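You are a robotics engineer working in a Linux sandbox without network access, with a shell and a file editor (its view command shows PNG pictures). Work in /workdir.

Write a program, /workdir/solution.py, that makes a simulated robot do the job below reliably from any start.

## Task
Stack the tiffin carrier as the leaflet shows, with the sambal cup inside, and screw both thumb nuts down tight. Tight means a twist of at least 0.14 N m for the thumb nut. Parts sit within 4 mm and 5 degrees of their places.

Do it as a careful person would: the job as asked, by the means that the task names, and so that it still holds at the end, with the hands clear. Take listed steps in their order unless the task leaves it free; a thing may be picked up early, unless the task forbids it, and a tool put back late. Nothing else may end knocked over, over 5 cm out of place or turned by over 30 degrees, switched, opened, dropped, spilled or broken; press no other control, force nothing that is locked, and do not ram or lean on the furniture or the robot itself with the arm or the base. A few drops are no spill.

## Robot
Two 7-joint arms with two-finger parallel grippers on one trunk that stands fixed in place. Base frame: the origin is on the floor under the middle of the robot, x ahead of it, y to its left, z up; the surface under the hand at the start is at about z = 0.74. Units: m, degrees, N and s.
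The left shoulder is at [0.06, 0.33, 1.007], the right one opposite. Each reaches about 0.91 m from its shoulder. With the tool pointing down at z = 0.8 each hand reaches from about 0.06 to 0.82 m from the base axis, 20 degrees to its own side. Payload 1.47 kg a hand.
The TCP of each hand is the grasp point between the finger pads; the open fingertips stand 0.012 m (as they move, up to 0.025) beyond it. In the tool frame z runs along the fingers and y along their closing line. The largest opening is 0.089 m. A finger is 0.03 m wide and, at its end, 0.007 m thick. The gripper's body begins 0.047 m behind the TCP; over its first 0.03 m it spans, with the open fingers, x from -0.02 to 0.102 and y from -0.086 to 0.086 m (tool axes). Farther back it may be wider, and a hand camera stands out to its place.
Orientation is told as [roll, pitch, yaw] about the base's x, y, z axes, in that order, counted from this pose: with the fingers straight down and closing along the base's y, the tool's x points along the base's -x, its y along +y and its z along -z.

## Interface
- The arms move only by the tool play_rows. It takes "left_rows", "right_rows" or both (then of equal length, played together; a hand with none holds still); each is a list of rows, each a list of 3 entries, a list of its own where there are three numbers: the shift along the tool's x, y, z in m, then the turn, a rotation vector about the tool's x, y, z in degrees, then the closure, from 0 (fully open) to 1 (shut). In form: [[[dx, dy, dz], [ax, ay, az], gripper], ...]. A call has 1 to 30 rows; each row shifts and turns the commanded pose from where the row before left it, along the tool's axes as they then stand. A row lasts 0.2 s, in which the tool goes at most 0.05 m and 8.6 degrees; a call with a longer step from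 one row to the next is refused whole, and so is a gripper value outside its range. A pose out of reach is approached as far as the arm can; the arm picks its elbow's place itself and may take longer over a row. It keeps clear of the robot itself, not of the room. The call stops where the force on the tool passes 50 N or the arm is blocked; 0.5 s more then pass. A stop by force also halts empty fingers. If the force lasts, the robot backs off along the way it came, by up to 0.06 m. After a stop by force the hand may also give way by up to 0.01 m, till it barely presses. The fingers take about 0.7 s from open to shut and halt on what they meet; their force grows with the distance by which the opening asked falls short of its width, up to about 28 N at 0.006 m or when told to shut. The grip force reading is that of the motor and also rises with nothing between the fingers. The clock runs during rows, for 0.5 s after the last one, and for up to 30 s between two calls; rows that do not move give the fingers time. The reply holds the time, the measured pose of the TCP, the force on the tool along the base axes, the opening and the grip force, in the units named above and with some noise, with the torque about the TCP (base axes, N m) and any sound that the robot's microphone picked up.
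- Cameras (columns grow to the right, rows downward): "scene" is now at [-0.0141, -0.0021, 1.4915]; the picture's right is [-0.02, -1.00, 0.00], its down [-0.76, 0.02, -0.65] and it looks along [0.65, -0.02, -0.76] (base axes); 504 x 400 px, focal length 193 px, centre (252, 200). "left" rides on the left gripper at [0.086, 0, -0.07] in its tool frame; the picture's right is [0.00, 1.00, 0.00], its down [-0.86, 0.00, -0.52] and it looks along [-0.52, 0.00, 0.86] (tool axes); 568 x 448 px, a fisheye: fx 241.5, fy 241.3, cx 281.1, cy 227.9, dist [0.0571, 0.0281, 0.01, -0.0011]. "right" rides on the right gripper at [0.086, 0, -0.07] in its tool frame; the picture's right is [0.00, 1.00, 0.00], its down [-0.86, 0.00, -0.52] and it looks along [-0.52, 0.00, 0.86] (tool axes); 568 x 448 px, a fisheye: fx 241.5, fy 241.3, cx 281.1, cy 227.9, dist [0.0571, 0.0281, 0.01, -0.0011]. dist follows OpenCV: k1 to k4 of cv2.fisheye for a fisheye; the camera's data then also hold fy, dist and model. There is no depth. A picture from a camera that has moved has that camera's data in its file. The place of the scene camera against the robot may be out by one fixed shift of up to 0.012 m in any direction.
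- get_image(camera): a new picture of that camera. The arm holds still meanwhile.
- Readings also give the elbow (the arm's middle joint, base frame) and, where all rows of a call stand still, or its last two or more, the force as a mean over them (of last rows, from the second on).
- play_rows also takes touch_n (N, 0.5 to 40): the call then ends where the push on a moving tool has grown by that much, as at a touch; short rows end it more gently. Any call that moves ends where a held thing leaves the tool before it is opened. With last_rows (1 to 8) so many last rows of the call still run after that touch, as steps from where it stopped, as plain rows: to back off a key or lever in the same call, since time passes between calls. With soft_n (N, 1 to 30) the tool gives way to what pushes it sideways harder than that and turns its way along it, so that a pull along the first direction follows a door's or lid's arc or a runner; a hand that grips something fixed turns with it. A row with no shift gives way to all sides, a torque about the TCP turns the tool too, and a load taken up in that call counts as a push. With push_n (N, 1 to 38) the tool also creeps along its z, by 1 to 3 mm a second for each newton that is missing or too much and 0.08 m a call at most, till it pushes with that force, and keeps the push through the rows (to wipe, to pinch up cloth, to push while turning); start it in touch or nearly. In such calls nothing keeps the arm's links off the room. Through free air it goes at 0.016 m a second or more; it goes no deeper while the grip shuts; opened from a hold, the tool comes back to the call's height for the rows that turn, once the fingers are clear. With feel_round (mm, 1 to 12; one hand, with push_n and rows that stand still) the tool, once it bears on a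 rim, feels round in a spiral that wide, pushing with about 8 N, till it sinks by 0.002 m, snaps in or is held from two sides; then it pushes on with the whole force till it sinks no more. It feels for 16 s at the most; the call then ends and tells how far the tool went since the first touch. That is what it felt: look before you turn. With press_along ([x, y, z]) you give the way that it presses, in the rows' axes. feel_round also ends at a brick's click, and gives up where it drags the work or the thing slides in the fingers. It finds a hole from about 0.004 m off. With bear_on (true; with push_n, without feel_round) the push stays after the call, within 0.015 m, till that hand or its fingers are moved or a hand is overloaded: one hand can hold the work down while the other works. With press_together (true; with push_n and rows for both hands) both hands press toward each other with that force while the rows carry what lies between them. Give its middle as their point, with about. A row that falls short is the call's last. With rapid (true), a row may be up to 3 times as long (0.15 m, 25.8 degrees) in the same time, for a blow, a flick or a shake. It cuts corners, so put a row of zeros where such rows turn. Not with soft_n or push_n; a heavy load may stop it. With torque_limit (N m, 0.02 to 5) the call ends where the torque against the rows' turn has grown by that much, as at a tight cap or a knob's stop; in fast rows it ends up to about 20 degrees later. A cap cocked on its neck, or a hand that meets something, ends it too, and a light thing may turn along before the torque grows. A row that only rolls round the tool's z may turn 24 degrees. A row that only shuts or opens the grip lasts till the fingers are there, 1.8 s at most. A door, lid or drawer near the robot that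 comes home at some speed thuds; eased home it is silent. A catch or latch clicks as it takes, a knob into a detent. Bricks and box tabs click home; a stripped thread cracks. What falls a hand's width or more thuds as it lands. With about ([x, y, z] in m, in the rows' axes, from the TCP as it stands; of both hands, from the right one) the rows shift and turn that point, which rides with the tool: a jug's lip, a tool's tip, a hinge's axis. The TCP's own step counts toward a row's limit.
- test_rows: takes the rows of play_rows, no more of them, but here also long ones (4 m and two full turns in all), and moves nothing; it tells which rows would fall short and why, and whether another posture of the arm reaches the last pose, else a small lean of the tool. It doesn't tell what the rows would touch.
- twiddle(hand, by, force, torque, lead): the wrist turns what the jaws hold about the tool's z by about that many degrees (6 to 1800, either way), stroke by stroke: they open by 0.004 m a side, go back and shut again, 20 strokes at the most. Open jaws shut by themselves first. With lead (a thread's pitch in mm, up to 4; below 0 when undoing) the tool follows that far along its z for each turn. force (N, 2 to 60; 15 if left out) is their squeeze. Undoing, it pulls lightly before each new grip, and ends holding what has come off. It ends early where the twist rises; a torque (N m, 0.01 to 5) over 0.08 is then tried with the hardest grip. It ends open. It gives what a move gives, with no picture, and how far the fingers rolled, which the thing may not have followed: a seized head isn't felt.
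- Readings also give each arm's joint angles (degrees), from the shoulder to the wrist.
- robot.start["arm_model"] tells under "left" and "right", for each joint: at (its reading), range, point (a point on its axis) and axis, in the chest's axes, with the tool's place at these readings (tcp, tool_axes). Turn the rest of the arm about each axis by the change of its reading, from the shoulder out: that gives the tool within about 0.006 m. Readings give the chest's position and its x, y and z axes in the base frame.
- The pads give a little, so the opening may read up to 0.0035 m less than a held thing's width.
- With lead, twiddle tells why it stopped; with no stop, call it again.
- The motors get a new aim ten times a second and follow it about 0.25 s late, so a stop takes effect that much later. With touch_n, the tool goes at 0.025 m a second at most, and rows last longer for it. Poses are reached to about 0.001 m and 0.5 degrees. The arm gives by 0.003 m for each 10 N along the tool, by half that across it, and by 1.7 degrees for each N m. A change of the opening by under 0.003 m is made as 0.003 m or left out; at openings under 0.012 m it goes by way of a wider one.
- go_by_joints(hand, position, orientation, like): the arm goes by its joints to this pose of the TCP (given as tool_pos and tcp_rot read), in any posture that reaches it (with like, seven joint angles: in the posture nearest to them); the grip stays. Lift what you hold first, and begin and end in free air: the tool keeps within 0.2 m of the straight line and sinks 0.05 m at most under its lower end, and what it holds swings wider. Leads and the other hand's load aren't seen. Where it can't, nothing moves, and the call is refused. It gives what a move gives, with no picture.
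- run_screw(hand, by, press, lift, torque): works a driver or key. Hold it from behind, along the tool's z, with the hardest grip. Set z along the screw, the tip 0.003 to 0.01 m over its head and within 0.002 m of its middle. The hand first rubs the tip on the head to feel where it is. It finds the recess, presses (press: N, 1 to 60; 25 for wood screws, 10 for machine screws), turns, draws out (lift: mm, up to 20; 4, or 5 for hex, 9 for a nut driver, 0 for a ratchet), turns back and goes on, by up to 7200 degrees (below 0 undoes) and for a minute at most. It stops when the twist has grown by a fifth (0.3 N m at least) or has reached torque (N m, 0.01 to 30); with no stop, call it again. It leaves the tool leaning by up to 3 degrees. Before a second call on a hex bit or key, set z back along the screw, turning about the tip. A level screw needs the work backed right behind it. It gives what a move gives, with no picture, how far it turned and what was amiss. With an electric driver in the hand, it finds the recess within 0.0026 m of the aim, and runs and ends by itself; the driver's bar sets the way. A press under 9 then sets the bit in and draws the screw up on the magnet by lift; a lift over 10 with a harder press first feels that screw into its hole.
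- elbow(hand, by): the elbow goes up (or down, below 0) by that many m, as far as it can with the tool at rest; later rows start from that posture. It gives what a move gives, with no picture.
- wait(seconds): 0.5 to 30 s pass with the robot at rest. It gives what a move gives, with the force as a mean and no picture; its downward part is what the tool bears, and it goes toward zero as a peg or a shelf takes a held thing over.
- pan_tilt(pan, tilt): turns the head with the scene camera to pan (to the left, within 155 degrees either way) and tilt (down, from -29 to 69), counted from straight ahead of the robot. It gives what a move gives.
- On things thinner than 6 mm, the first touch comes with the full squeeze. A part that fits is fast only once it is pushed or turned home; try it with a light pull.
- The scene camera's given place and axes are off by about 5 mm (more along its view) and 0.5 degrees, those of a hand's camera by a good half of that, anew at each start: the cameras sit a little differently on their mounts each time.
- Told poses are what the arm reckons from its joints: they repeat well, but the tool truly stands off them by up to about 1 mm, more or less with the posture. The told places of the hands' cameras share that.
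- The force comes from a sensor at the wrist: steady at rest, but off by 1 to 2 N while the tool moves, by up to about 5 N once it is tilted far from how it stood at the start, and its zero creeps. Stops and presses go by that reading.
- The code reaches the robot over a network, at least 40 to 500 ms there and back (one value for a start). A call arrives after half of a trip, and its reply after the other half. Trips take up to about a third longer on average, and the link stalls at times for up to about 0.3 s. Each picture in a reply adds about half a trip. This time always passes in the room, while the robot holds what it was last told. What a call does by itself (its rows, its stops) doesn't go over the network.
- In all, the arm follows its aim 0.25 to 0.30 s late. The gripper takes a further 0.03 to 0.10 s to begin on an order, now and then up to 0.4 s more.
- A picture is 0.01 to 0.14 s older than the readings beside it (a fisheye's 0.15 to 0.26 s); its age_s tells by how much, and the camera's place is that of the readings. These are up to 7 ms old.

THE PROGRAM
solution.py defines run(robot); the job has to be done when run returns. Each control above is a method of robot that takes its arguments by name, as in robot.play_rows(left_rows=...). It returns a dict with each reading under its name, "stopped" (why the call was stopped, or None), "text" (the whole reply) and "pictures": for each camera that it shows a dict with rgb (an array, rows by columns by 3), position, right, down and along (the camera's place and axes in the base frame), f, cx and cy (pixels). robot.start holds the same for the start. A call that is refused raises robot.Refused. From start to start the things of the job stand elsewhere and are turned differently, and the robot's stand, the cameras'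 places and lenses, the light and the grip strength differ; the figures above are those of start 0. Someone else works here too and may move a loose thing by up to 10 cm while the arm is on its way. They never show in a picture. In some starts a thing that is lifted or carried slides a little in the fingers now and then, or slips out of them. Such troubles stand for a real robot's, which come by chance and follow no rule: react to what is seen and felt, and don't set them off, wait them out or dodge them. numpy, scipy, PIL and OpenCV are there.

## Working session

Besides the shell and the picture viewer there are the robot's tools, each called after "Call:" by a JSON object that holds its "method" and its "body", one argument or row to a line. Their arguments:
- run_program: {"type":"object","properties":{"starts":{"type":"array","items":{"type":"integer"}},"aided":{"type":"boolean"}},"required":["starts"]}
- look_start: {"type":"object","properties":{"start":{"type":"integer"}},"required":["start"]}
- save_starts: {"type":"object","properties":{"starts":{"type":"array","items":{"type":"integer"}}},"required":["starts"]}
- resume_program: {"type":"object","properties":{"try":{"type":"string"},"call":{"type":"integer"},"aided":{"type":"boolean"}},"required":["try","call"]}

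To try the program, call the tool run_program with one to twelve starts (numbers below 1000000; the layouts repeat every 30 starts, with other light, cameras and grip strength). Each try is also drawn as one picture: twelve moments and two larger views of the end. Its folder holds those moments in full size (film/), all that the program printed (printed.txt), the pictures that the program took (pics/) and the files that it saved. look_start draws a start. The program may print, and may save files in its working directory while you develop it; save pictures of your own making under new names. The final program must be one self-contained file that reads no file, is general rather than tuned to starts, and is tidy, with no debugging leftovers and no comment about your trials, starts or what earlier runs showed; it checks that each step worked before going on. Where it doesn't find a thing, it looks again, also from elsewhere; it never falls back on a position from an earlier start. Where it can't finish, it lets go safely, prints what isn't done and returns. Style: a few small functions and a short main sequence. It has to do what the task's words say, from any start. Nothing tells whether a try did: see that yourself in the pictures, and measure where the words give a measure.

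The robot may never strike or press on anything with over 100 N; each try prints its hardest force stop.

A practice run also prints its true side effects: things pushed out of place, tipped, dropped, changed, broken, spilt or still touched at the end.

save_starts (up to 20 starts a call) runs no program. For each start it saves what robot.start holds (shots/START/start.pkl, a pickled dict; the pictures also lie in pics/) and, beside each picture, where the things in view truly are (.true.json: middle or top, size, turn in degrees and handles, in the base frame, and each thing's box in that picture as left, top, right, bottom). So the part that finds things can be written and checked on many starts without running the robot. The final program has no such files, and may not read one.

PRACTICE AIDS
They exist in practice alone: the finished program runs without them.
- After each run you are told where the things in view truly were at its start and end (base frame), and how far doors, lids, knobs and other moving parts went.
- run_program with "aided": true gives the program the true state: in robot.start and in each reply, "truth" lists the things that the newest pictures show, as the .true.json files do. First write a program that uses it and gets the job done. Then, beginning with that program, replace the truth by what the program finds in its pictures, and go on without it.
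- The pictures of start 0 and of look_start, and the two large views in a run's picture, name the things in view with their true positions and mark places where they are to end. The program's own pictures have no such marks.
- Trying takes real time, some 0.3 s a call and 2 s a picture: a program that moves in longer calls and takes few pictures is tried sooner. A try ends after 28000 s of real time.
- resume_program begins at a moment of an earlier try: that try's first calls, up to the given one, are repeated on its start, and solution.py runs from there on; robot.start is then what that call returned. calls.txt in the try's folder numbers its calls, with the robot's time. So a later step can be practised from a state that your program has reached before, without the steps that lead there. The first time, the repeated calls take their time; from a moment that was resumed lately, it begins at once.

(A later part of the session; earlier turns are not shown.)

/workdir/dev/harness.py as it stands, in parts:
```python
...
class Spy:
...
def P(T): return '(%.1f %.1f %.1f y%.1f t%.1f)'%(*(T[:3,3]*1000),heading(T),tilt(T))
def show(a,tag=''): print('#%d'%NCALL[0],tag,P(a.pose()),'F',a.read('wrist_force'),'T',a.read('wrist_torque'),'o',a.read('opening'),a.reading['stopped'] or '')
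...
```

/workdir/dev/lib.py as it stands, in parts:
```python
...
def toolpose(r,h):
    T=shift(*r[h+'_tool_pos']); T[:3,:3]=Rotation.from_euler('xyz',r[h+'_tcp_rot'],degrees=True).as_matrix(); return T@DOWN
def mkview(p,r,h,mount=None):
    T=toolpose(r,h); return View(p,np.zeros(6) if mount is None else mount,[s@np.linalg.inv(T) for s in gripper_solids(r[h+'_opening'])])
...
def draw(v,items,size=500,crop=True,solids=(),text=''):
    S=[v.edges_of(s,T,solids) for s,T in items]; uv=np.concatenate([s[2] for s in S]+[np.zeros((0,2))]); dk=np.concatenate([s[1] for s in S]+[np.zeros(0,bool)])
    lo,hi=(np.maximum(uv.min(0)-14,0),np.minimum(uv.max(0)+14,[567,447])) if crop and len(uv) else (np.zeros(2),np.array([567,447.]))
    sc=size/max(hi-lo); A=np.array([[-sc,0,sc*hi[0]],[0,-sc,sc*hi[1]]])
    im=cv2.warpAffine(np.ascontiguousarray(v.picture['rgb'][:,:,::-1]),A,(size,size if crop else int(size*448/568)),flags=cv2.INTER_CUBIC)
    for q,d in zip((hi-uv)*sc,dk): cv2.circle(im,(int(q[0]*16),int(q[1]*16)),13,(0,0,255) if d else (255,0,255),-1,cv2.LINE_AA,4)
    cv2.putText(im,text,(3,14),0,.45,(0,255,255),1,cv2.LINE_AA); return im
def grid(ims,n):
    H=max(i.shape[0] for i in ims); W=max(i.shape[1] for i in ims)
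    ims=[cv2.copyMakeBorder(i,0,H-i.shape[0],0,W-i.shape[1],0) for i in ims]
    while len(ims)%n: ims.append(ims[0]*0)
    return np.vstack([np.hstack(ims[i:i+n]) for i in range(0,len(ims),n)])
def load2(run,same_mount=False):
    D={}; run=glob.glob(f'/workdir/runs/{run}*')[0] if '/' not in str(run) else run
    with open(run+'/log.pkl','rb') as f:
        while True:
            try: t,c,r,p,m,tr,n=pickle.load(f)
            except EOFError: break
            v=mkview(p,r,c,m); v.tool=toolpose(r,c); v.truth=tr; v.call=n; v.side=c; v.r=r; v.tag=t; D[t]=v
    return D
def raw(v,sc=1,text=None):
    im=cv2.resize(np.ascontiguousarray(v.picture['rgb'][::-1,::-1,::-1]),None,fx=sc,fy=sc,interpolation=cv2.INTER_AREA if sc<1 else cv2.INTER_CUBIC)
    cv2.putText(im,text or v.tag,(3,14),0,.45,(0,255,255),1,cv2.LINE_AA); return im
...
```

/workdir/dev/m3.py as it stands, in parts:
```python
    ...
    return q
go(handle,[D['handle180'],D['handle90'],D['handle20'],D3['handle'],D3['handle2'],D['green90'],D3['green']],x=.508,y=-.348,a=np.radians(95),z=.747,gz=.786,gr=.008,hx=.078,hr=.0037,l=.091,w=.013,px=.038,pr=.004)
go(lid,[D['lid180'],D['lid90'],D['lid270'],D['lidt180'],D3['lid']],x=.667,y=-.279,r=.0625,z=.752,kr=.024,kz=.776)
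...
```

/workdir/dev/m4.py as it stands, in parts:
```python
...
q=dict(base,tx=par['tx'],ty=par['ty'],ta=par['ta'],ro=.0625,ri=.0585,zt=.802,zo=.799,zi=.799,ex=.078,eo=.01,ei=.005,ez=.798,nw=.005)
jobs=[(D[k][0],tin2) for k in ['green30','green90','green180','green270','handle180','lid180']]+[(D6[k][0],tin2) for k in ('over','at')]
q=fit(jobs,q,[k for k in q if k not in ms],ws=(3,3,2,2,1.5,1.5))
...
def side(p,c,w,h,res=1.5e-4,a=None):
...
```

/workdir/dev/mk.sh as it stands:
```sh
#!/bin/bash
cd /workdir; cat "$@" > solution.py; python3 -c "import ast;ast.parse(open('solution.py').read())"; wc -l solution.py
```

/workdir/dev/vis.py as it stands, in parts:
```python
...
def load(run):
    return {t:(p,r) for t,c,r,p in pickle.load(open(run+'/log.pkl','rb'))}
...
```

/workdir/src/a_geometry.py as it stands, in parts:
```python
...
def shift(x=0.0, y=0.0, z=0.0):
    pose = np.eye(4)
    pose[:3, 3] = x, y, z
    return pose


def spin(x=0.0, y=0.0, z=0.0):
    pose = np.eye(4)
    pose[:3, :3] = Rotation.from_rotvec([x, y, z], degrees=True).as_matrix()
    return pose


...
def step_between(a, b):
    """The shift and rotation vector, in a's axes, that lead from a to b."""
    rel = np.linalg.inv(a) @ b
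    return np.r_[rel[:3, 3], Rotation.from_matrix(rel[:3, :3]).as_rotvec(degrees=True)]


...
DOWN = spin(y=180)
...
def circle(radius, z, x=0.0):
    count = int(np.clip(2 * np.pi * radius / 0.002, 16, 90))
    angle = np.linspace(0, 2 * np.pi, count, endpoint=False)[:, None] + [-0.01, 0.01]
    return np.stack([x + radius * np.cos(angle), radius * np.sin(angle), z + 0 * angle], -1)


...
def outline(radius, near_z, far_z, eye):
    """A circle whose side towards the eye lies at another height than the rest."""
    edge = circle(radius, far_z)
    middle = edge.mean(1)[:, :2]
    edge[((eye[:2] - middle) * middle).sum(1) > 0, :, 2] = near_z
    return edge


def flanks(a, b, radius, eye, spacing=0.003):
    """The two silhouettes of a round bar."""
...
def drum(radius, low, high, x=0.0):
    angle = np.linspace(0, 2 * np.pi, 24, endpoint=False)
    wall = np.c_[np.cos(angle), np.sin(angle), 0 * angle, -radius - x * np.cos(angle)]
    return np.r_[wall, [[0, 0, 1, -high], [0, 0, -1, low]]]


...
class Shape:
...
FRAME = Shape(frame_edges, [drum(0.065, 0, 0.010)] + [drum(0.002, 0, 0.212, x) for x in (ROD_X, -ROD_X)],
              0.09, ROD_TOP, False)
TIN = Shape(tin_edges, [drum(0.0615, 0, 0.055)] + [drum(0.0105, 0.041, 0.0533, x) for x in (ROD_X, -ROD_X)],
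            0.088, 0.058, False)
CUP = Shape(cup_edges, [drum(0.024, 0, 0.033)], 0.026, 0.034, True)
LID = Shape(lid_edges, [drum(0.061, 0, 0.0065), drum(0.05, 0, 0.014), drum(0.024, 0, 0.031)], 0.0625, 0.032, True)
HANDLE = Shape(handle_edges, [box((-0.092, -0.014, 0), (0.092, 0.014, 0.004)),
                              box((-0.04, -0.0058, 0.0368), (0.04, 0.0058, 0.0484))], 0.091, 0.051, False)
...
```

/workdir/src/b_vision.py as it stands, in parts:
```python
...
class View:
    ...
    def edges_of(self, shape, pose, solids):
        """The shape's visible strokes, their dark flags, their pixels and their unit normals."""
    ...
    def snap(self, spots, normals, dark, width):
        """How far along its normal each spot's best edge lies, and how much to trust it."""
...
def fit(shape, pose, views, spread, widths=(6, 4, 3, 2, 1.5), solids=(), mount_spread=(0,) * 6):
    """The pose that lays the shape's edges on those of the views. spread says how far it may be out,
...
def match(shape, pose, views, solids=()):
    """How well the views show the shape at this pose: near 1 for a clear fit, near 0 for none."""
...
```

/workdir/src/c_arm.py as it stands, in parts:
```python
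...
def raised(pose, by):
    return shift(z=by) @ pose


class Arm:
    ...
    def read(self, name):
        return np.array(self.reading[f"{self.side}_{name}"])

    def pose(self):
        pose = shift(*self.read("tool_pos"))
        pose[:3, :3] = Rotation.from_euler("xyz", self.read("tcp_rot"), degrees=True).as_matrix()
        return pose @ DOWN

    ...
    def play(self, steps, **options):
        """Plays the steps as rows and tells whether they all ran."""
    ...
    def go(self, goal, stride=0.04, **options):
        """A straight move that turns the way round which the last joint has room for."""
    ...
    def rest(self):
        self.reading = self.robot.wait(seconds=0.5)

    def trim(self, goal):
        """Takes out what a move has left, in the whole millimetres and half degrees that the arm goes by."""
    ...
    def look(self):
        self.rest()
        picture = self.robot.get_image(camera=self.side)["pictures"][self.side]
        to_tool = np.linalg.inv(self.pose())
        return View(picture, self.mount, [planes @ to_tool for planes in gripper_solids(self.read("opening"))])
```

View /workdir/view/a.png

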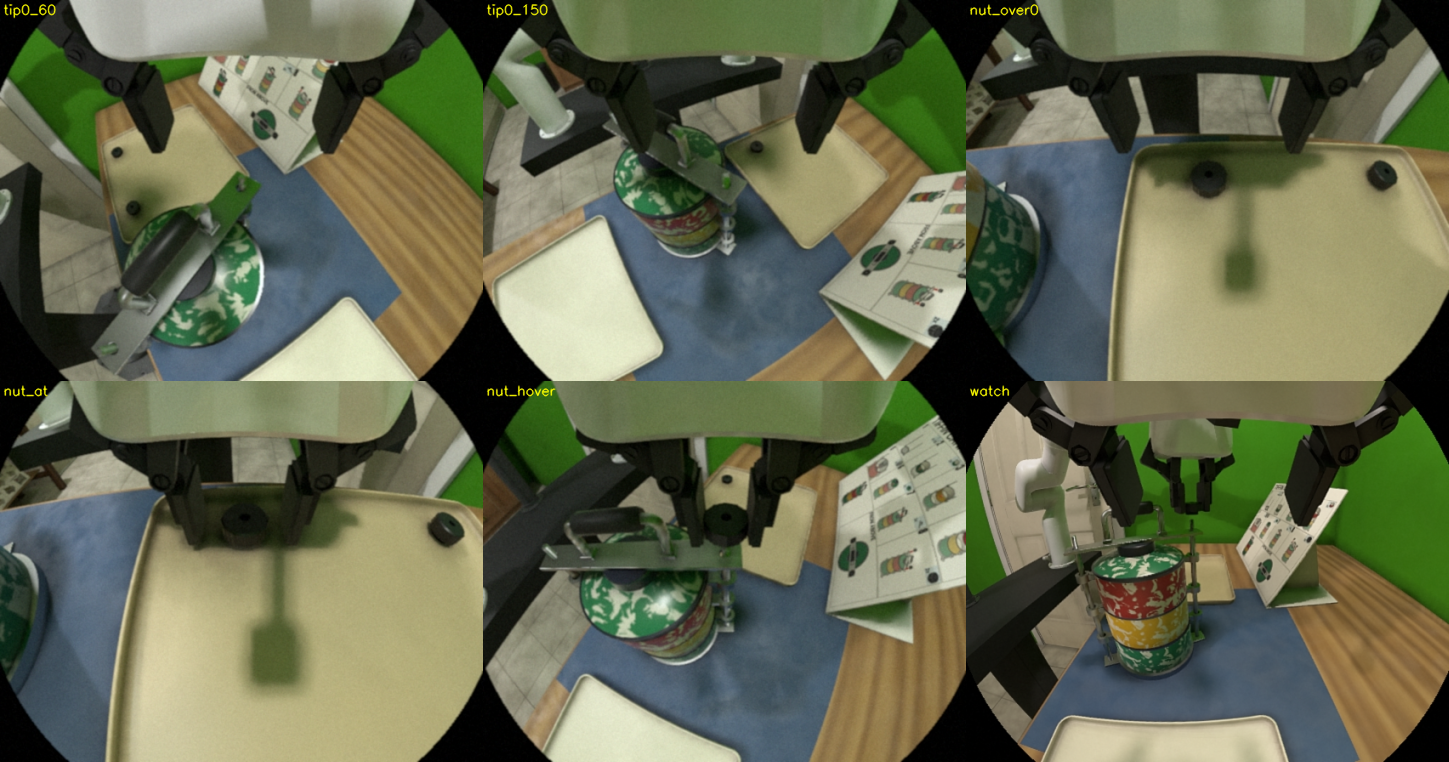

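```bash
cd /workdir; cat > dev/e7.py <<'E'
def run(robot):
    robot=Spy(robot); L,R=Arm(robot,'left'),Arm(robot,'right'); L.closure=1.
    base=lambda dx,dy,z: shift(.622+dx/1000,-.041+dy/1000,z)@spin(z=115.8)@DOWN
    for dx,dy in [(0,0),(0,1),(0,2),(0,3),(0,4),(0,-1),(0,-2),(0,-3),(1,1),(2,1),(3,1),(-1,1),(-2,1),(-3,1)]:
        L.go(base(dx,dy,.986)); L.trim(base(dx,dy,.986)); L.rest(); p=L.pose()
        L.play([[0,0,.001,0,0,0]]*14,touch_n=3); show(L,f'{dx},{dy} from {P(p)}'); L.go(raised(L.pose(),.006))
    L.go(base(2,3,.984)); L.trim(base(2,3,.984)); R.look('before')
    L.play([[0]*6]*5,push_n=8,feel_round=4); print(L.reading['text'][:400]); show(L,'felt'); R.look('felt')
E
dev/mk.sh src/[abc]_*.py dev/harness.py dev/e_common.py dev/e7.py; tail -2 runs/008_start0/calls.txt | cut -c1-200
```

```text
535 solution.py
357 619.0 s wait
358 619.5 s get_image
```

Call:
{"method": "resume_program", "body": {
  "try": "008_start0",
  "call": 358
}}

```text
start 0: the program ran to its end; ended at 767 s after 91 calls; force stops 0; side effects: tiffin nut1 is still touched; picture: runs/009_start0/film.png
truly, at the start (base frame, m): carrier frame middle [0.552, -0.076, 0.847], turned -154.0 degrees; green tiffin tin middle [0.639, -0.425, 0.773], turned 5.0 degrees; yellow tiffin tin middle [0.594, 0.285, 0.773], turned 2.0 degrees; red tiffin tin middle [0.601, 0.135, 0.773], turned 2.0 degrees; sambal cup middle [0.478, 0.205, 0.761], turned -178.0 degrees; tiffin lid middle [0.666, -0.279, 0.76], turned -176.0 degrees; carrying handle middle [0.507, -0.348, 0.769], turned -85.0 degrees; thumb nut middle [0.464, 0.29, 0.752], turned -178.0 degrees; thumb nut middle [0.471, 0.12, 0.752], turned -178.0 degrees; beige tray middle [0.563, 0.209, 0.747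], turned -88.0 degrees; cream tray middle [0.604, -0.36, 0.747], turned -85.0 degrees
truly, at the end (base frame, m): carrier frame middle [0.554, -0.074, 0.847], turned -153.0 degrees; green tiffin tin middle [0.555, -0.074, 0.774], turned 27.0 degrees; yellow tiffin tin middle [0.553, -0.074, 0.826], turned 27.0 degrees; red tiffin tin middle [0.554, -0.075, 0.878], turned 27.0 degrees; tiffin lid middle [0.552, -0.076, 0.917], turned -149.0 degrees; carrying handle middle [0.553, -0.074, 0.958], turned -154.0 degrees; thumb nut middle [0.464, 0.29, 0.752], turned -178.0 degrees; thumb nut middle [0.624, -0.04, 0.952], turned 120.0 degrees; cream tray middle [0.604, -0.36, 0.747], turned -85.0 degrees; beige tray middle [0.563, 0.209, 0.747], turned -88.0 degrees; tiffin leaflet middle [0.854, 0.261, 0.873], turned -87.0 degrees
truly, parts that move: hall door lever turns from 0 (shut) to 40 (open) degrees: -0 at the start, -0 to -0 on the way, -0 at the end
ped in row 9 (left hand): the force on the tool changed by as much as was asked; the commanded pose now lies on the row's line, as far along as the tool got
#52 1,1 from (622.4 -39.5 985.3 y115.6 t0.2) (623.0 -39.1 971.4 y115.5 t0.2) F [ 0.3 -0.5  0.5] T [ 0.08  0.01 -0.01] o 0.0281 stopped in row 14 (left hand): the force on the tool changed by as much as was asked; the commanded pose now lies on the row's line, as far along as the tool got
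#58 2,1 from (623.6 -39.9 985.2 y115.5 t0.5) (623.6 -39.5 979.9 y115.5 t0.4) F [-0.5 -0.1  0.7] T [0.08 0.02 0.  ] o 0.0281 stopped in row 9 (left hand): the force on the tool changed by as much as was asked; the commanded pose now lies on the row's line, as far along as the tool got
#64 3,1 from (624.9 -40.4 986.1 y116.0 t0.1) (624.4 -40.2 981.0 y116.0 t0.1) F [-0.4 -0.3  1.1] T [0.11 0.   0.  ] o 0.0281 stopped in row 8 (left hand): the force on the tool changed by as much as was asked; the commanded pose now lies on the row's line, as far along as the tool got
#70 -1,1 from (620.5 -40.0 985.4 y116.0 t0.1) (620.1 -39.9 981.2 y116.0 t0.1) F [-0.1 -0.4  1. ] T [ 0.09  0.01 -0.01] o 0.0281 stopped in row 8 (left hand): the force on the tool changed by as much as was asked; the commanded pose now lies on the row's line, as far along as the tool got
#76 -2,1 from (620.0 -39.9 985.8 y116.0 t0.1) (619.8 -40.7 981.3 y116.0 t0.1) F [-0.3 -0.3  0.6] T [ 0.07  0.   -0.01] o 0.0281 stopped in row 7 (left hand): the force on the tool changed by as much as was asked; the commanded pose now lies on the row's line, as far along as the tool got
#82 -3,1 from (619.1 -40.3 986.1 y116.0 t0.1) (618.8 -40.5 981.3 y116.0 t0.1) F [-0.2 -0.6  1.2] T [ 0.1  -0.03 -0.01] o 0.0281 stopped in row 9 (left hand): the force on the tool changed by as much as was asked; the commanded pose now lies on the row's line, as far along as the tool got
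time: 764.9
left_tool_pos: [0.6233, -0.0383, 0.9712]
left_tcp_rot: [0.4, -0.2, 116.0]
left_wrist_force: [0.0, -1.4, 0.9]
left_mean force: [-2.49, 0.18, 5.18]
left_wrist_torque: [0.15, 0.0, -0.02]
left_opening: 0.0281
left_gripper_force: 28.0
left_joint angles: [30.0, 47.7, 7.0, 46.7, -4.9, 86.3, -29.0]
left_elbow: [0.2754, 0.1987, 1.1661]
right_tool_pos: [0.6521, -0.2114, 0.9998]
right_tcp_rot: [0
#89 felt (623.3 -38.3 971.2 y116.0 t0.4) F [ 0.  -1.4  0.9] T [ 0.15  0.   -0.02] o 0.0281 stopped in row 5 (left hand): it sank and bears again, or is held from two sides; the commanded pose is now the measured one
```

```bash
cd /workdir; cut -c1-125 runs/009_start0/printed.txt | head -9; tail -6 runs/009_start0/trace.txt | cut -c1-700; python3 - <<'E'
import sys; sys.path.insert(0,'dev')
from lib import *
D=load2('009')
ims=[cv2.resize(raw(D[k])[60:230,170:340],None,fx=3,fy=3,interpolation=cv2.INTER_CUBIC) for k in ('before','felt')]
cv2.imwrite('view/a.png',grid(ims,2))
E
```

```text
#5 0,0 from (622.6 -40.8 986.2 y115.6 t0.2) (622.2 -40.4 971.5 y115.5 t0.1) F [-1.8 -0.4  0. ] T [ 0.18 -0.09 -0.02] o 0.0281
#11 0,1 from (622.4 -40.1 986.0 y115.6 t0.2) (622.7 -40.1 971.5 y115.6 t0.2) F [-0.2 -0.4 -0.1] T [ 0.1   0.   -0.02] o 0.028
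#17 0,2 from (622.2 -38.9 985.8 y115.6 t0.2) (622.6 -39.3 971.5 y115.6 t0.2) F [ 1.4 -0.6 -0.8] T [ 0.07 -0.01 -0.01] o 0.028
#22 0,3 from (621.5 -37.6 985.8 y115.6 t0.2) (622.0 -38.5 979.9 y115.6 t0.2) F [ 1.3 -1.1  0.9] T [ 0.03  0.02 -0.01] o 0.028
#28 0,4 from (621.8 -36.7 986.0 y115.6 t0.2) (621.6 -36.8 981.1 y115.6 t0.2) F [ 0.2 -0.5  1.2] T [ 0.08  0.03 -0.01] o 0.028
#34 0,-1 from (621.6 -41.9 985.2 y116.1 t0.2) (621.9 -41.9 981.3 y116.1 t0.2) F [-0.2 -0.2  0.7] T [ 0.06  0.   -0.01] o 0.02
#40 0,-2 from (621.5 -42.9 985.9 y115.6 t0.2) (621.6 -43.0 981.2 y115.6 t0.2) F [-0.1 -0.2  0.8] T [ 0.06  0.01 -0.01] o 0.02
#46 0,-3 from (621.7 -43.8 985.9 y115.6 t0.2) (621.4 -44.0 981.3 y115.6 t0.2) F [ 0.1 -0.3  1. ] T [ 0.07  0.02 -0.01] o 0.02
#52 1,1 from (622.4 -39.5 985.3 y115.6 t0.2) (623.0 -39.1 971.4 y115.5 t0.2) F [ 0.3 -0.5  0.5] T [ 0.08  0.01 -0.01] o 0.028
87 wait l n=0 {'seconds': 0.5} t=760.3 p=[0.6242, -0.0381, 0.9834] r=[0.1, -0.1, 116.0] F=[-0.1, -0.5, 0.3] T=[0.07, 0.0, -0.01] o=0.0281 g=27.9 J=[30.2, 48.3, 6.8, 43.6, -5.1, 88.4, -29.0] e=[0.2759, 0.197, 1.1631] 
88 get_image {'camera': 'right'}
89 play_rows l n=5 {'push_n': 8, 'feel_round': 4} t=764.9 p=[0.6233, -0.0383, 0.9712] r=[0.4, -0.2, 116.0] F=[0.0, -1.4, 0.9] T=[0.15, 0.0, -0.02] o=0.0281 g=28.0 J=[30.0, 47.7, 7.0, 46.7, -4.9, 86.3, -29.0] e=[0.2754, 0.1987, 1.1661] stopped in row 5 (left hand): it sank and bears again, or is held from two sides; the commanded pose is now the measured one
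      | left joints allow a turn about the tool's z of: [150.0, -210.0] | the left tool went since the first touch: [-0.0007, 0.0, -0.0085] | stopped in row 5 (left hand): it sank and bears again, or is held from two sides; the commanded pose is now the measured one
90 wait l n=0 {'seconds': 0.5} t=766.4 p=[0.6233, -0.0383, 0.9712] r=[0.4, -0.2, 116.0] F=[0.1, -1.1, 0.8] T=[0.11, 0.02, -0.03] o=0.0281 g=28.2 J=[30.0, 47.6, 7.0, 46.7, -4.9, 86.3, -29.0] e=[0.2754, 0.1987, 1.1661] 
91 get_image {'camera': 'right'}
```

View /workdir/view/a.png

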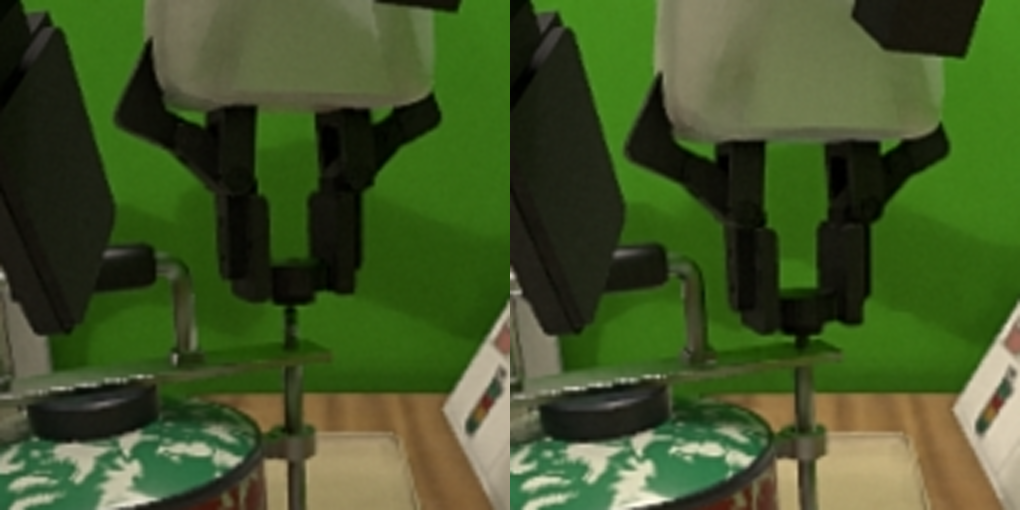

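```bash
cd /workdir; cat > dev/e8.py <<'E'
def brief(t): return ' | '.join(l for l in t.split('\n') if not l.startswith(('left_','right_','chest','head')))
def run(robot):
    robot=Spy(robot); L,R=Arm(robot,'left'),Arm(robot,'right'); L.closure=1.
    for i in range(6):
        L.reading=robot.twiddle(hand='left',by=720,lead=1.0,torque=0.25,force=15); print(brief(L.reading['text'])); show(L,'tw'); R.look(f'tw{i}')
        t=[t for t in robot.truth if t['name'] in('thumb nut','carrier frame')]; print([(x['centre'],x['yaw']) for x in t])
E
dev/mk.sh src/[abc]_*.py dev/harness.py dev/e_common.py dev/e8.py; tail -2 runs/009_start0/calls.txt | cut -c1-200
```

```text
533 solution.py
448 766.4 s wait
449 766.9 s get_image
```

Call:
{"method": "resume_program", "body": {
  "try": "009_start0",
  "call": 449,
  "aided": true
}}

```text
start 0: the program ran to its end; ended at 968 s after 18 calls; force stops 0; side effects: none; picture: runs/010_start0/film.png
truly, at the start (base frame, m): carrier frame middle [0.552, -0.076, 0.847], turned -154.0 degrees; green tiffin tin middle [0.639, -0.425, 0.773], turned 5.0 degrees; yellow tiffin tin middle [0.594, 0.285, 0.773], turned 2.0 degrees; red tiffin tin middle [0.601, 0.135, 0.773], turned 2.0 degrees; sambal cup middle [0.478, 0.205, 0.761], turned -178.0 degrees; tiffin lid middle [0.666, -0.279, 0.76], turned -176.0 degrees; carrying handle middle [0.507, -0.348, 0.769], turned -85.0 degrees; thumb nut middle [0.464, 0.29, 0.752], turned -178.0 degrees; thumb nut middle [0.471, 0.12, 0.752], turned -178.0 degrees; beige tray middle [0.563, 0.209, 0.747], turned -88.0 degrees; cream tray middle [0.604, -0.36, 0.747], turned -85.0 degrees
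truly, at the end (base frame, m): carrier frame middle [0.559, -0.071, 0.847], turned -156.0 degrees; green tiffin tin middle [0.56, -0.071, 0.774], turned 24.0 degrees; yellow tiffin tin middle [0.558, -0.071, 0.826], turned 24.0 degrees; red tiffin tin middle [0.558, -0.072, 0.878], turned 24.0 degrees; tiffin lid middle [0.557, -0.073, 0.917], turned -152.0 degrees; carrying handle middle [0.558, -0.071, 0.958], turned -156.0 degrees; thumb nut middle [0.464, 0.29, 0.752], turned -178.0 degrees; thumb nut middle [0.63, -0.039, 0.946], turned 118.0 degrees; cream tray middle [0.604, -0.36, 0.747], turned -85.0 degrees; beige tray middle [0.563, 0.209, 0.747], turned -88.0 degrees; tiffin leaflet middle [0.854, 0.261, 0.873], turned -87.0 degrees
time: 816.1 | fingers rolled: 720.0 | strokes: 6
#1 tw (625.3 -39.0 969.0 y115.9 t1.3) F [-0.4 -0.7  0.3] T [ 0.12 -0.04  0.  ] o 0.0415 
[([0.555, -0.074, 0.847], -153.0), ([0.464, 0.29, 0.752], -178.0), ([0.625, -0.039, 0.95], 120.0)]
time: 868.6 | fingers rolled: 720.0 | strokes: 6
#4 tw (626.8 -37.9 966.5 y115.3 t1.0) F [-0.2 -0.8  0.4] T [0.12 0.   0.  ] o 0.0415 
[([0.557, -0.072, 0.847], -154.0), ([0.464, 0.29, 0.752], -178.0), ([0.627, -0.038, 0.948], 119.0)]
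time: 921.8 | fingers rolled: 720.0 | strokes: 6
#7 tw (630.6 -38.3 963.9 y115.0 t1.6) F [ 0.  -0.8  0. ] T [ 0.12  0.02 -0.01] o 0.0412 
[([0.559, -0.071, 0.847], -155.0), ([0.464, 0.29, 0.752], -178.0), ([0.63, -0.038, 0.946], 125.0)]
time: 936.4 | fingers rolled: 2.0 | strokes: 2 | stopped: the twist at the wrist rose to the torque asked for
#10 tw (630.4 -38.6 963.9 y104.5 t1.1) F [-0.2 -0.7  0. ] T [0.11 0.   0.  ] o 0.0412 the twist at the wrist rose to the torque asked for
[([0.559, -0.071, 0.847], -155.0), ([0.464, 0.29, 0.752], -178.0), ([0.63, -0.038, 0.946], 120.0)]
time: 950.6 | fingers rolled: 1.0 | strokes: 2 | stopped: the twist at the wrist rose to the torque asked for
#13 tw (630.3 -38.4 963.8 y101.2 t0.7) F [ 0.1 -0.8  0.1] T [0.12 0.03 0.01] o 0.0412 the twist at the wrist rose to the torque asked for
[([0.559, -0.071, 0.847], -155.0), ([0.464, 0.29, 0.752], -178.0), ([0.63, -0.038, 0.946], 118.0)]
time: 965.1 | fingers rolled: 0.0 | strokes: 2 | stopped: the twist at the wrist rose to the torque asked for
#16 tw (630.4 -39.3 963.9 y100.3 t0.4) F [-0.3 -0.7  0.1] T [ 0.1  -0.02  0.  ] o 0.0412 the twist at the wrist rose to the torque asked for
[([0.559, -0.071, 0.847], -156.0), ([0.464, 0.29, 0.752], -178.0), ([0.63, -0.039, 0.946], 118.0)]
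```

```bash
cd /workdir; python3 - <<'E'
import sys; sys.path.insert(0,'dev')
from lib import *
D=load2('010')
ims=[cv2.resize(raw(D[k])[100:220,110:320],None,fx=2.5,fy=2.5,interpolation=cv2.INTER_CUBIC) for k in ('tw0','tw3')]
cv2.imwrite('view/a.png',grid(ims,2))
for k in ('tw0','tw3','tw5'): print([(t['name'],t['tilt'],t['foot_top_z']) for t in D[k].truth])
print(D['tw3'].r['text'])
E
```

```text
[('carrier frame', 0, [0.74, 0.953]), ('green tiffin tin', 0, [0.745, 0.803]), ('yellow tiffin tin', 0, [0.797, 0.855]), ('red tiffin tin', 0, [0.849, 0.907]), ('tiffin lid', 0, [0.901, 0.933]), ('carrying handle', 0, [0.933, 0.984]), ('thumb nut', 0, [0.744, 0.76]), ('thumb nut', 0, [0.942, 0.958]), ('cream tray', 0, [0.74, 0.754]), ('beige tray', 0, [0.74, 0.754]), ('tiffin leaflet', 0, [0.74, 1.005])]
[('carrier frame', 0, [0.74, 0.953]), ('green tiffin tin', 0, [0.745, 0.803]), ('yellow tiffin tin', 0, [0.797, 0.855]), ('red tiffin tin', 0, [0.849, 0.907]), ('tiffin lid', 0, [0.901, 0.933]), ('carrying handle', 0, [0.933, 0.984]), ('thumb nut', 0, [0.744, 0.76]), ('thumb nut', 0, [0.938, 0.954]), ('cream tray', 0, [0.74, 0.754]), ('beige tray', 0, [0.74, 0.754]), ('tiffin leaflet', 0, [0.74, 1.005])]
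[('carrier frame', 0, [0.74, 0.953]), ('green tiffin tin', 0, [0.745, 0.803]), ('yellow tiffin tin', 0, [0.797, 0.855]), ('red tiffin tin', 0, [0.849, 0.907]), ('tiffin lid', 0, [0.901, 0.933]), ('carrying handle', 0, [0.933, 0.984]), ('thumb nut', 0, [0.744, 0.76]), ('thumb nut', 0, [0.938, 0.954]), ('cream tray', 0, [0.74, 0.754]), ('beige tray', 0, [0.74, 0.754]), ('tiffin leaflet', 0, [0.74, 1.005])]
time: 937.9
left_tool_pos: [0.6304, -0.0387, 0.964]
left_tcp_rot: [1.1, 0.0, 104.5]
left_wrist_force: [0.0, -0.7, 0.0]
left_mean force: [-0.09, -0.66, 0.01]
left_wrist_torque: [0.1, 0.02, 0.0]
left_opening: 0.0412
left_gripper_force: 0.1
left_joint angles: [28.6, 51.1, 9.9, 41.9, -6.9, 88.1, -40.3]
left_elbow: [0.2841, 0.197, 1.1509]
right_tool_pos: [0.6519, -0.2111, 0.9997]
right_tcp_rot: [0.1, -35.2, 90.0]
right_wrist_force: [-0.4, -0.3, -0.2]
right_mean force: [-0.35, -0.31, -0.16]
right_wrist_torque: [0.08, -0.08, -0.04]
right_opening: 0.0887
right_gripper_force: 0.1
right_joint angles: [3.8, 24.7, -6.5, 84.6, 39.2, 76.2, 76.3]
right_elbow: [0.2299, -0.3249, 1.2509]
chest position: [0.0001, -0.0001, 1.0071]
chest axes: [[1.0, 0.0, 0.0], [0.0, 1.0, 0.0], [0.0, 0.0, 1.0]]
head pan, tilt: [-1.4, 49.2]
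```

View /workdir/view/a.png

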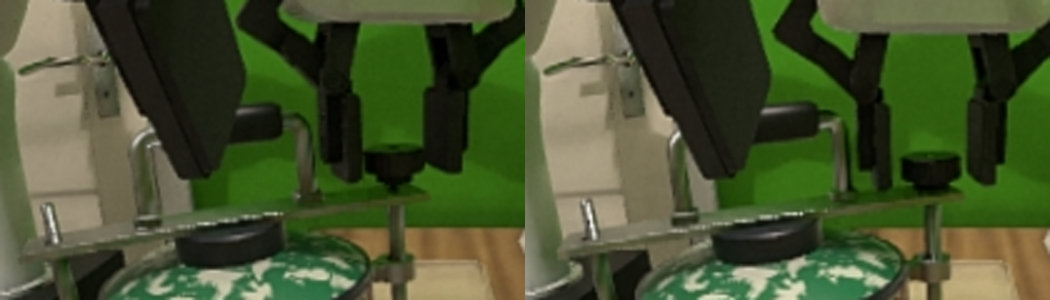

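```bash
cd /workdir; cat > dev/t3.py <<'E'
from lib import *
D=load2('007'); D.update(load2('008'))
NOM=None
for k,v in D.items():
    rel=np.linalg.inv(v.tool)@v.told
    if NOM is None: NOM=rel.copy(); print(rel)
    if k.endswith(('_over','_hover','_down','_after')) or k.startswith(('cal','tip','nut')): print('%-14s'%k,v.side[0],P(v.tool),rel[:3,3]*1000,step_between(NOM,rel)[3:].round(2),v.r[v.side+'_joint angles'][6])
E
cd dev; python3 t3.py
```

```text
[[-0.001  -0.8568 -0.5156  0.0868]
 [ 1.     -0.0004 -0.0012 -0.0005]
 [ 0.0008 -0.5156  0.8568 -0.0705]
 [ 0.      0.      0.      1.    ]]
calr-90        r (552.3 -76.0 999.5 y117.3 t0.1) [ 86.7843  -0.4953 -70.4516] [-0. -0. -0.] 89.1
calr0          r (552.3 -75.8 999.8 y-152.7 t0.1) [ 86.5373   0.5619 -70.2991] [-0.07  0.12  0.03] 1.0
calr90         r (551.4 -76.3 1000.2 y-62.5 t0.2) [ 85.7868   0.2585 -70.1995] [-0.2   0.08  0.09] -87.3
green_over     r (644.5 -486.8 857.0 y-174.9 t0.1) [ 86.6395   0.4148 -70.3483] [-0.02  0.13  0.03] -24.9
green_hover    r (579.7 -129.6 969.2 y-153.5 t0.7) [ 86.3727   0.4044 -70.4626] [-0.06  0.08  0.09] -5.0
green_down     r (580.0 -129.1 797.3 y-153.5 t0.8) [ 86.516    0.2614 -70.3129] [-0.11  0.12  0.09] -5.9
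green_after    r (578.9 -128.8 1030.1 y-153.8 t0.7) [ 86.3455   0.5099 -70.5133] [-0.1  0.1  0.1] -5.1
call-90        l (553.4 -76.6 999.6 y-129.6 t0.2) [ 84.8881  -0.4756 -70.5967] [-0.14  0.08  0.03] 94.6
call0          l (553.4 -76.7 999.9 y140.5 t0.1) [ 85.8978   1.411  -70.6526] [0.01 0.11 0.04] 8.6
call90         l (553.2 -76.4 1000.2 y50.5 t0.2) [ 87.3322   0.1214 -70.5053] [-0.05  0.02 -0.04] -76.6
yellow_over    l (591.5 345.9 856.1 y-178.2 t0.3) [ 85.4451   1.1311 -70.4065] [-0.11  0.09  0.08] 7.1
yellow_hover   l (523.3 -21.2 969.3 y-153.0 t0.4) [ 85.0881   0.2886 -70.8031] [-0.05  0.16  0.05] 73.0
yellow_down    l (524.5 -21.3 847.3 y-152.9 t0.5) [ 84.8971   0.6116 -70.6539] [-0.07  0.11  0.1 ] 76.9
yellow_after   l (524.6 -20.9 1029.3 y-152.9 t0.5) [ 85.1227   0.3901 -70.6543] [-0.1   0.11  0.1 ] 72.0
red_over       l (598.3 195.6 856.8 y-178.2 t0.1) [ 85.391    0.763  -70.7506] [-0.05  0.15  0.08] 25.6
red_hover      l (524.4 -21.6 970.8 y-153.3 t0.7) [ 84.7741   0.3317 -70.4155] [-0.09  0.1   0.1 ] 73.1
red_down       l (525.5 -21.8 900.1 y-153.2 t0.7) [ 85.0419   0.2666 -70.3129] [-0.12  0.11  0.12] 74.6
red_after      l (524.4 -21.0 1029.5 y-153.2 t0.7) [ 85.0429   0.2672 -70.4129] [-0.13  0.12  0.1 ] 71.7
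cup_over       l (478.1 204.6 846.1 y180.0 t0.1) [ 85.0231   0.923  -70.4502] [-0.09  0.08  0.02] 18.7
cup_hover      l (551.2 -74.1 959.6 y160.8 t0.3) [ 85.5965   1.439  -70.6429] [0.01 0.07 0.02] 30.8
cup_down       l (551.5 -75.0 898.6 y160.8 t0.2) [ 85.6009   1.1391 -70.5539] [-0.05  0.11  0.04] 32.1
cup_after      l (551.3 -74.2 1029.7 y160.8 t0.2) [ 85.8226   1.1677 -70.5544] [-0.04  0.11  0.02] 29.0
lid_over       r (665.7 -278.4 845.7 y179.9 t0.2) [ 86.7546   0.1712 -70.5031] [-0.05  0.12  0.04] 2.4
lid_hover      r (551.5 -76.6 978.7 y-153.9 t0.5) [ 86.8716   0.2966 -70.3622] [-0.04  0.09  0.03] 1.9
lid_down       r (551.1 -75.6 943.3 y-153.7 t0.4) [ 86.5948   0.4299 -70.0495] [-0.11  0.12  0.03] 1.9
lid_after      r (550.6 -76.3 1029.6 y-153.7 t0.4) [ 86.5057   0.3853 -70.1498] [-0.11  0.13  0.02] 1.7
handle_over    r (506.9 -347.9 855.1 y-84.8 t0.1) [ 86.1034   0.1932 -70.4508] [-0.17  0.05  0.02] -98.0
handle_hover   r (550.7 -77.1 1009.5 y-153.8 t0.7) [ 86.5234   0.4839 -70.2029] [-0.12  0.16  0.05] 2.1
handle_down    r (550.5 -75.7 983.6 y-153.8 t0.8) [ 86.2848   0.2713 -70.3507] [-0.05  0.11  0.06] 2.8
handle_after   r (549.8 -75.6 1029.4 y-153.8 t0.8) [ 86.6425   0.4474 -70.2454] [-0.05  0.12  0.04] 2.7
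tip0_60        l (622.5 -41.8 1009.9 y60.1 t0.2) [ 87.5857   0.4816 -70.3062] [-0.11 -0.04  0.04] -82.1
tip0_150       l (622.7 -41.5 1008.8 y150.0 t0.1) [ 85.8492   1.2049 -70.4483] [-0.04  0.05  0.06] 6.3
tip0_240       l (622.2 -42.0 1010.2 y-120.1 t0.0) [ 84.8251  -0.625  -70.3   ] [-0.16  0.09  0.07] 93.6
tip1_60        l (481.6 -109.5 1009.5 y60.0 t0.2) [ 87.6188   0.2553 -70.6942] [-0.04  0.03 -0.01] -64.3
tip1_150       l (481.8 -109.8 1010.3 y149.8 t0.1) [ 85.7712   1.1418 -70.6519] [-0.04  0.07  0.03] 21.3
tip1_240       l (481.7 -109.4 1010.3 y-120.2 t0.1) [ 84.9252  -0.29   -70.5525] [-0.17  0.1   0.07] 107.5
nut_over-90    l (471.3 119.9 811.8 y89.8 t0.1) [ 86.9821   1.196  -70.3519] [0.01 0.04 0.03] -60.9
nut_over0      l (470.7 120.1 812.7 y179.9 t0.2) [ 85.2023   1.0062 -70.2039] [-0.1   0.09  0.06] 26.9
nut_over90     l (470.7 119.9 811.7 y-89.9 t0.1) [ 85.5254  -1.3739 -70.4485] [-0.14  0.04  0.03] 114.3
nut_at         l (470.2 118.6 772.4 y179.8 t0.3) [ 85.2564   0.6476 -70.4962] [-0.05  0.08  0.05] 27.0
nut_lift       l (470.0 119.0 802.5 y179.8 t0.3) [ 85.1574   0.948  -70.4948] [-0.03  0.08  0.06] 26.9
nut_hover      l (622.5 -41.8 989.2 y115.6 t0.2) [ 86.4651   1.5031 -70.205 ] [-0.01  0.02  0.06] -29.3
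```

```bash
cd /workdir; cat > dev/t4.py <<'E'
from lib import *
NOM=shift(.086,0,-.07); NOM[:3,:3]=np.array([[0,1,0],[-.8572,0,-.515],[-.515,0,.8572]]).T
def res(shape,T,vs,solids=()):
    o=[];w=[]
    for v in vs:
        _,d,s,n=v.edges_of(shape,T,solids); a,t=v.snap(s,n,d,2); o+=list(a); w+=list(t)
    o,w=np.array(o),np.array(w); k=(abs(o)<1.2); return np.sqrt((w*o**2)[k].sum()/w[k].sum()).round(3)
L=pickle.load(open('/workdir/runs/004_start0/log.pkl','rb'))
D={}
for t,c,r,p in L:
    v=mkview(p,r,c); v.tool=toolpose(r,c); v.side=c; D[t]=v
D.update(load2('007')); D.update(load2('008'))
def test(names,shape,T0,sp,m0,solids=()):
    for variant in ('told','tool'):
        vs=[D[k] for k in names]; m=np.array(m0)*[1e-3,1e-3,1e-3,1,1,1]
        for v in vs:
            v.mount=m
            if not hasattr(v,'told0'): v.told0=v.told.copy()
            v.told=v.told0 if variant=='told' else v.tool@NOM
        T=fit(shape,T0,vs,sp,(4,3,3,2,2,1.5,1.5,1.5),solids,mount_spread=[.003]*3+[.5]*3)
        print(variant,names[0],P(T),m*[1e3,1e3,1e3,1,1,1],match(shape,T,vs,solids).round(3),res(shape,T,vs,solids))
mr=[1.3,-3,-.6,.1,.78,.1]
test([k for k in D if k.startswith('frame')],FRAME,shift(.553,-.0764,.74)@spin(z=25.7),[.005,.005,.002,0,0,2],mr)
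test(['calr-90','calr0','calr90'],FRAME,shift(.553,-.0764,.74)@spin(z=25.7),[.005,.005,.002,0,0,2],mr)
test([k for k in D if k.startswith('green') and '_' not in k],TIN,shift(.6398,-.426,.744)@spin(z=4.7),[.005,.005,.002,0,0,2],mr)
test(['lid90','lid180','lid270','lidt180'],LID,shift(.666,-.279,.744),[.005,.005,.002,0,0,0],mr)
test(['handle180','handle90','handle20','handlet20'],HANDLE,shift(.507,-.348,.744)@spin(z=95),[.005,.005,.002,0,0,2],mr)
ml=[.5,0,-2,-.1,-.1,0]
test(['call-90','call0','call90'],TIN,shift(.554,-.075,.745)@spin(z=25.7),[.005,.005,.002,0,0,2],ml)
test([k for k in D if k.startswith('tip')],HANDLE,shift(.551,-.075,.9327)@spin(z=25.7),[.005,.005,.002,0,0,2],ml)
print([(k,D[k].side) for k in ('nut0','cup0','red0')])
test(['cup180','cup90','cup0','cupt0'],CUP,shift(.478,.205,.744),[.005,.005,.002,0,0,0],ml if D['cup0'].side=='left' else mr)
E
cd dev; python3 t4.py
```

```text
Traceback (most recent call last):
  File "/workdir/dev/t4.py", line 11, in <module>
    v=mkview(p,r,c); v.tool=toolpose(r,c); v.side=c; D[t]=v
  File "/workdir/dev/lib.py", line 7, in mkview
    T=toolpose(r,h); return View(p,np.zeros(6) if mount is None else mount,[s@np.linalg.inv(T) for s in gripper_solids(r[h+'_opening'])])
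  File "/workdir/dev/lib.py", line 5, in toolpose
    T=shift(*r[h+'_tool_pos']); T[:3,:3]=Rotation.from_euler('xyz',r[h+'_tcp_rot'],degrees=True).as_matrix(); return T@DOWN
             ~^^^^^^^^^^^^^^^
KeyError: 'scene_tool_pos'
```

```bash
cd /workdir/dev; sed -i 's/^for t,c,r,p in L:/for t,c,r,p in [x for x in L if x[1]!="scene"]:/' t4.py; python3 t4.py
```

```text
told frame0 (553.0 -76.4 740.1 y25.7 t0.0) [ 1.463  -2.6645 -0.3686  0.159   0.7618  0.0799] 0.707 0.393
tool frame0 (552.5 -75.7 740.3 y25.7 t0.0) [ 1.3016 -2.909  -0.895   0.0076  0.7692  0.0816] 0.712 0.388
told calr-90 (553.1 -76.4 740.1 y25.6 t0.0) [ 1.4571 -2.8051 -0.2174  0.1516  0.7546  0.1013] 0.724 0.39
tool calr-90 (552.2 -75.8 740.0 y25.6 t0.0) [ 0.7893 -3.0327 -0.5447 -0.0115  0.8511  0.1451] 0.721 0.394
told green30 (639.8 -426.0 743.8 y4.7 t0.0) [ 1.3597 -2.8404 -0.4789  0.202   0.7249  0.0355] 0.836 0.314
tool green30 (639.1 -425.5 743.9 y4.8 t0.0) [ 1.0949 -2.7492 -1.0099  0.1248  0.7901  0.0175] 0.838 0.33
told lid90 (666.6 -279.4 744.3 y-0.0 t0.0) [ 1.7747 -2.6418 -1.2854  0.1296  0.6503  0.1341] 0.698 0.303
tool lid90 (666.0 -279.0 743.4 y-0.0 t0.0) [ 1.2476 -3.0374 -0.7406  0.0411  0.7798 -0.0249] 0.696 0.288
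told handle180 (507.8 -348.8 743.3 y94.5 t0.0) [ 1.6673 -3.543  -0.306   0.06    0.6909  0.1823] 0.731 0.453
tool handle180 (507.3 -348.2 742.8 y94.4 t0.0) [ 1.052  -4.0138 -0.2764 -0.157   0.7709  0.2862] 0.729 0.425
told call-90 (552.6 -76.5 744.4 y25.4 t0.0) [ 1.0982  0.1289 -3.541  -0.1452 -0.1678 -0.0627] 0.586 0.411
tool call-90 (553.7 -75.2 744.2 y25.3 t0.0) [ 0.1799 -0.2908 -4.1849 -0.3529 -0.0405  0.0167] 0.579 0.41
told tip0_60 (550.1 -76.5 932.1 y26.2 t0.0) [-0.9045 -0.6041 -4.0724 -0.3199  0.2762 -0.1545] 0.607 0.514
tool tip0_60 (550.9 -75.5 931.9 y26.2 t0.0) [-0.7871 -0.2577 -4.3975 -0.3688  0.1774 -0.085 ] 0.605 0.502
[('nut0', 'right'), ('cup0', 'right'), ('red0', 'right')]
told cup180 (478.4 204.8 744.0 y-0.0 t0.0) [ 1.5301 -3.1892 -0.232   0.1442  0.7127  0.1058] 0.874 0.288
tool cup180 (477.8 205.4 744.4 y-0.0 t0.0) [ 1.4679 -2.9116 -0.9777  0.0641  0.7321  0.1966] 0.872 0.217
```

```bash
cd /workdir/dev; cat > t5.py <<'E'
from lib import *
import re
NOM=shift(.086,0,-.07); NOM[:3,:3]=np.array([[0,1,0],[-.8572,0,-.515],[-.515,0,.8572]]).T
L=pickle.load(open('/workdir/runs/004_start0/log.pkl','rb'))
D={}; m=np.array([1.25e-3,-2.9e-3,-.9e-3,.05,.78,.08])
for t,c,r,p in [x for x in L if x[1]!="scene"]:
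    v=mkview(p,r,c,m); v.told=toolpose(r,c)@NOM; D[t]=v
E=load2('008'); ml=np.array([.1e-3,-.3e-3,-4.2e-3,-.35,0,0])
for k in ('nut_over0','nut_at','nut_lift','nut_hover'): v=E[k]; v.told=v.tool@NOM; v.mount=ml; D[k]=v
def nut2(eye): return [outline(0.0138,0.006,0.016,eye),circle(0.0031,0.016),flanks((0,0,.007),(0,0,.015),.0138,eye,.002)],[circle(.009,0)]
N2=Shape(nut2,[drum(.0132,.0065,.0155),drum(.008,0.0005,.007)],.014,.016,True)
vs=[D[k] for k in ('nut0','nut90','nut180')]
T=fit(N2,shift(.471,.12,.744),vs,[.003,.003,0,0,0,0]); print(P(T),match(N2,T,vs))
ims=[draw(v,[(N2,T)],260) for v in vs]+[draw(D[k],[(N2,shift(.4712,.12,.744))],260) for k in ('nut_over0','nut_at')]
for k in ('nut_lift','nut_hover'): ims.append(draw(D[k],[(N2,D[k].tool@DOWN@shift(0,0,-.028))],260))
# ring height
for z in (.009,.012,.015,.018):
    R=Shape(lambda e:([outline(.0255,z,z,e),circle(.023,z)[:,::-1]],[]),[],.03,.01,True)
    v=D['red0']; Tt=fit(TIN,shift(.601,.135,.744),[v],[.003,.003,0,0,0,3]); Tr=fit(R,Tt,[v],[.004,.004,0,0,0,0]); print(z,step_between(Tt,Tr)[:3]*1000,match(R,Tr,[v]))
ims.append(draw(v,[(R,Tr)],260))
cv2.imwrite('/workdir/view/a.png',grid(ims,4))
for h in 'lr':
    e=np.array([eval(x) for x in re.findall(r' %s n=.* e=(\[[^]]*\])'%h,open('/workdir/runs/007_start0/trace.txt').read())]); J=np.array([eval(x) for x in re.findall(r' %s n=.* J=(\[[^]]*\])'%h,open('/workdir/runs/007_start0/trace.txt').read())])
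    print(h,e.min(0),e.max(0),J.min(0),J.max(0))
S=[pickle.load(open(f'/workdir/shots/{s}/start.pkl','rb')) for s in range(30)]
for h in ('left','right'):
    p=np.array([s[h+'_tool_pos'] for s in S]); J=np.array([s[h+'_joint angles'] for s in S]); print(h,p.min(0),p.max(0),J.min(0),J.max(0))
E
python3 t5.py
```

```text
(471.4 119.9 744.0 y-0.0 t0.0) 0.7852213791102896
0.009 [3.1464 0.0884 0.    ] 0.3495153446016034
0.012 [ 1.6311 -0.2406  0.    ] 0.5492116773150928
0.015 [ 0.1231 -0.2436  0.    ] 0.6630638347520962
0.018 [-1.8995 -0.151   0.    ] 0.556755730897358
l [-0.047   0.211   1.1951] [0.269  0.374  1.3042] [ -22.   -31.6  -14.3   53.7  -28.8   32.2 -153.9] [ 38.7  43.1  45.4 135.9   3.7  92.2  94.8]
r [-0.0491 -0.363   1.201 ] [ 0.284  -0.2639  1.3042] [ -6.5 -32.3 -13.8  69.4  -6.6  34.1 -98.6] [ 31.   39.3  15.3 133.1   8.9  83.1  89.3]
left [0.2137 0.1215 0.9981] [0.4748 0.5804 1.1053] [ -65.9  -47.4  -59.2  115.2  -28.5   67.6 -159.7] [ 78.2  -7.5  46.9 133.5  22.   94.8 161.7]
right [ 0.3725 -0.6712  0.9951] [ 0.5105 -0.0246  1.1024] [ -28.5  -37.   -51.1   95.4  -24.4   68.7 -155.1] [ 86.    8.3  22.3 122.5   4.4  89.4 147. ]
```

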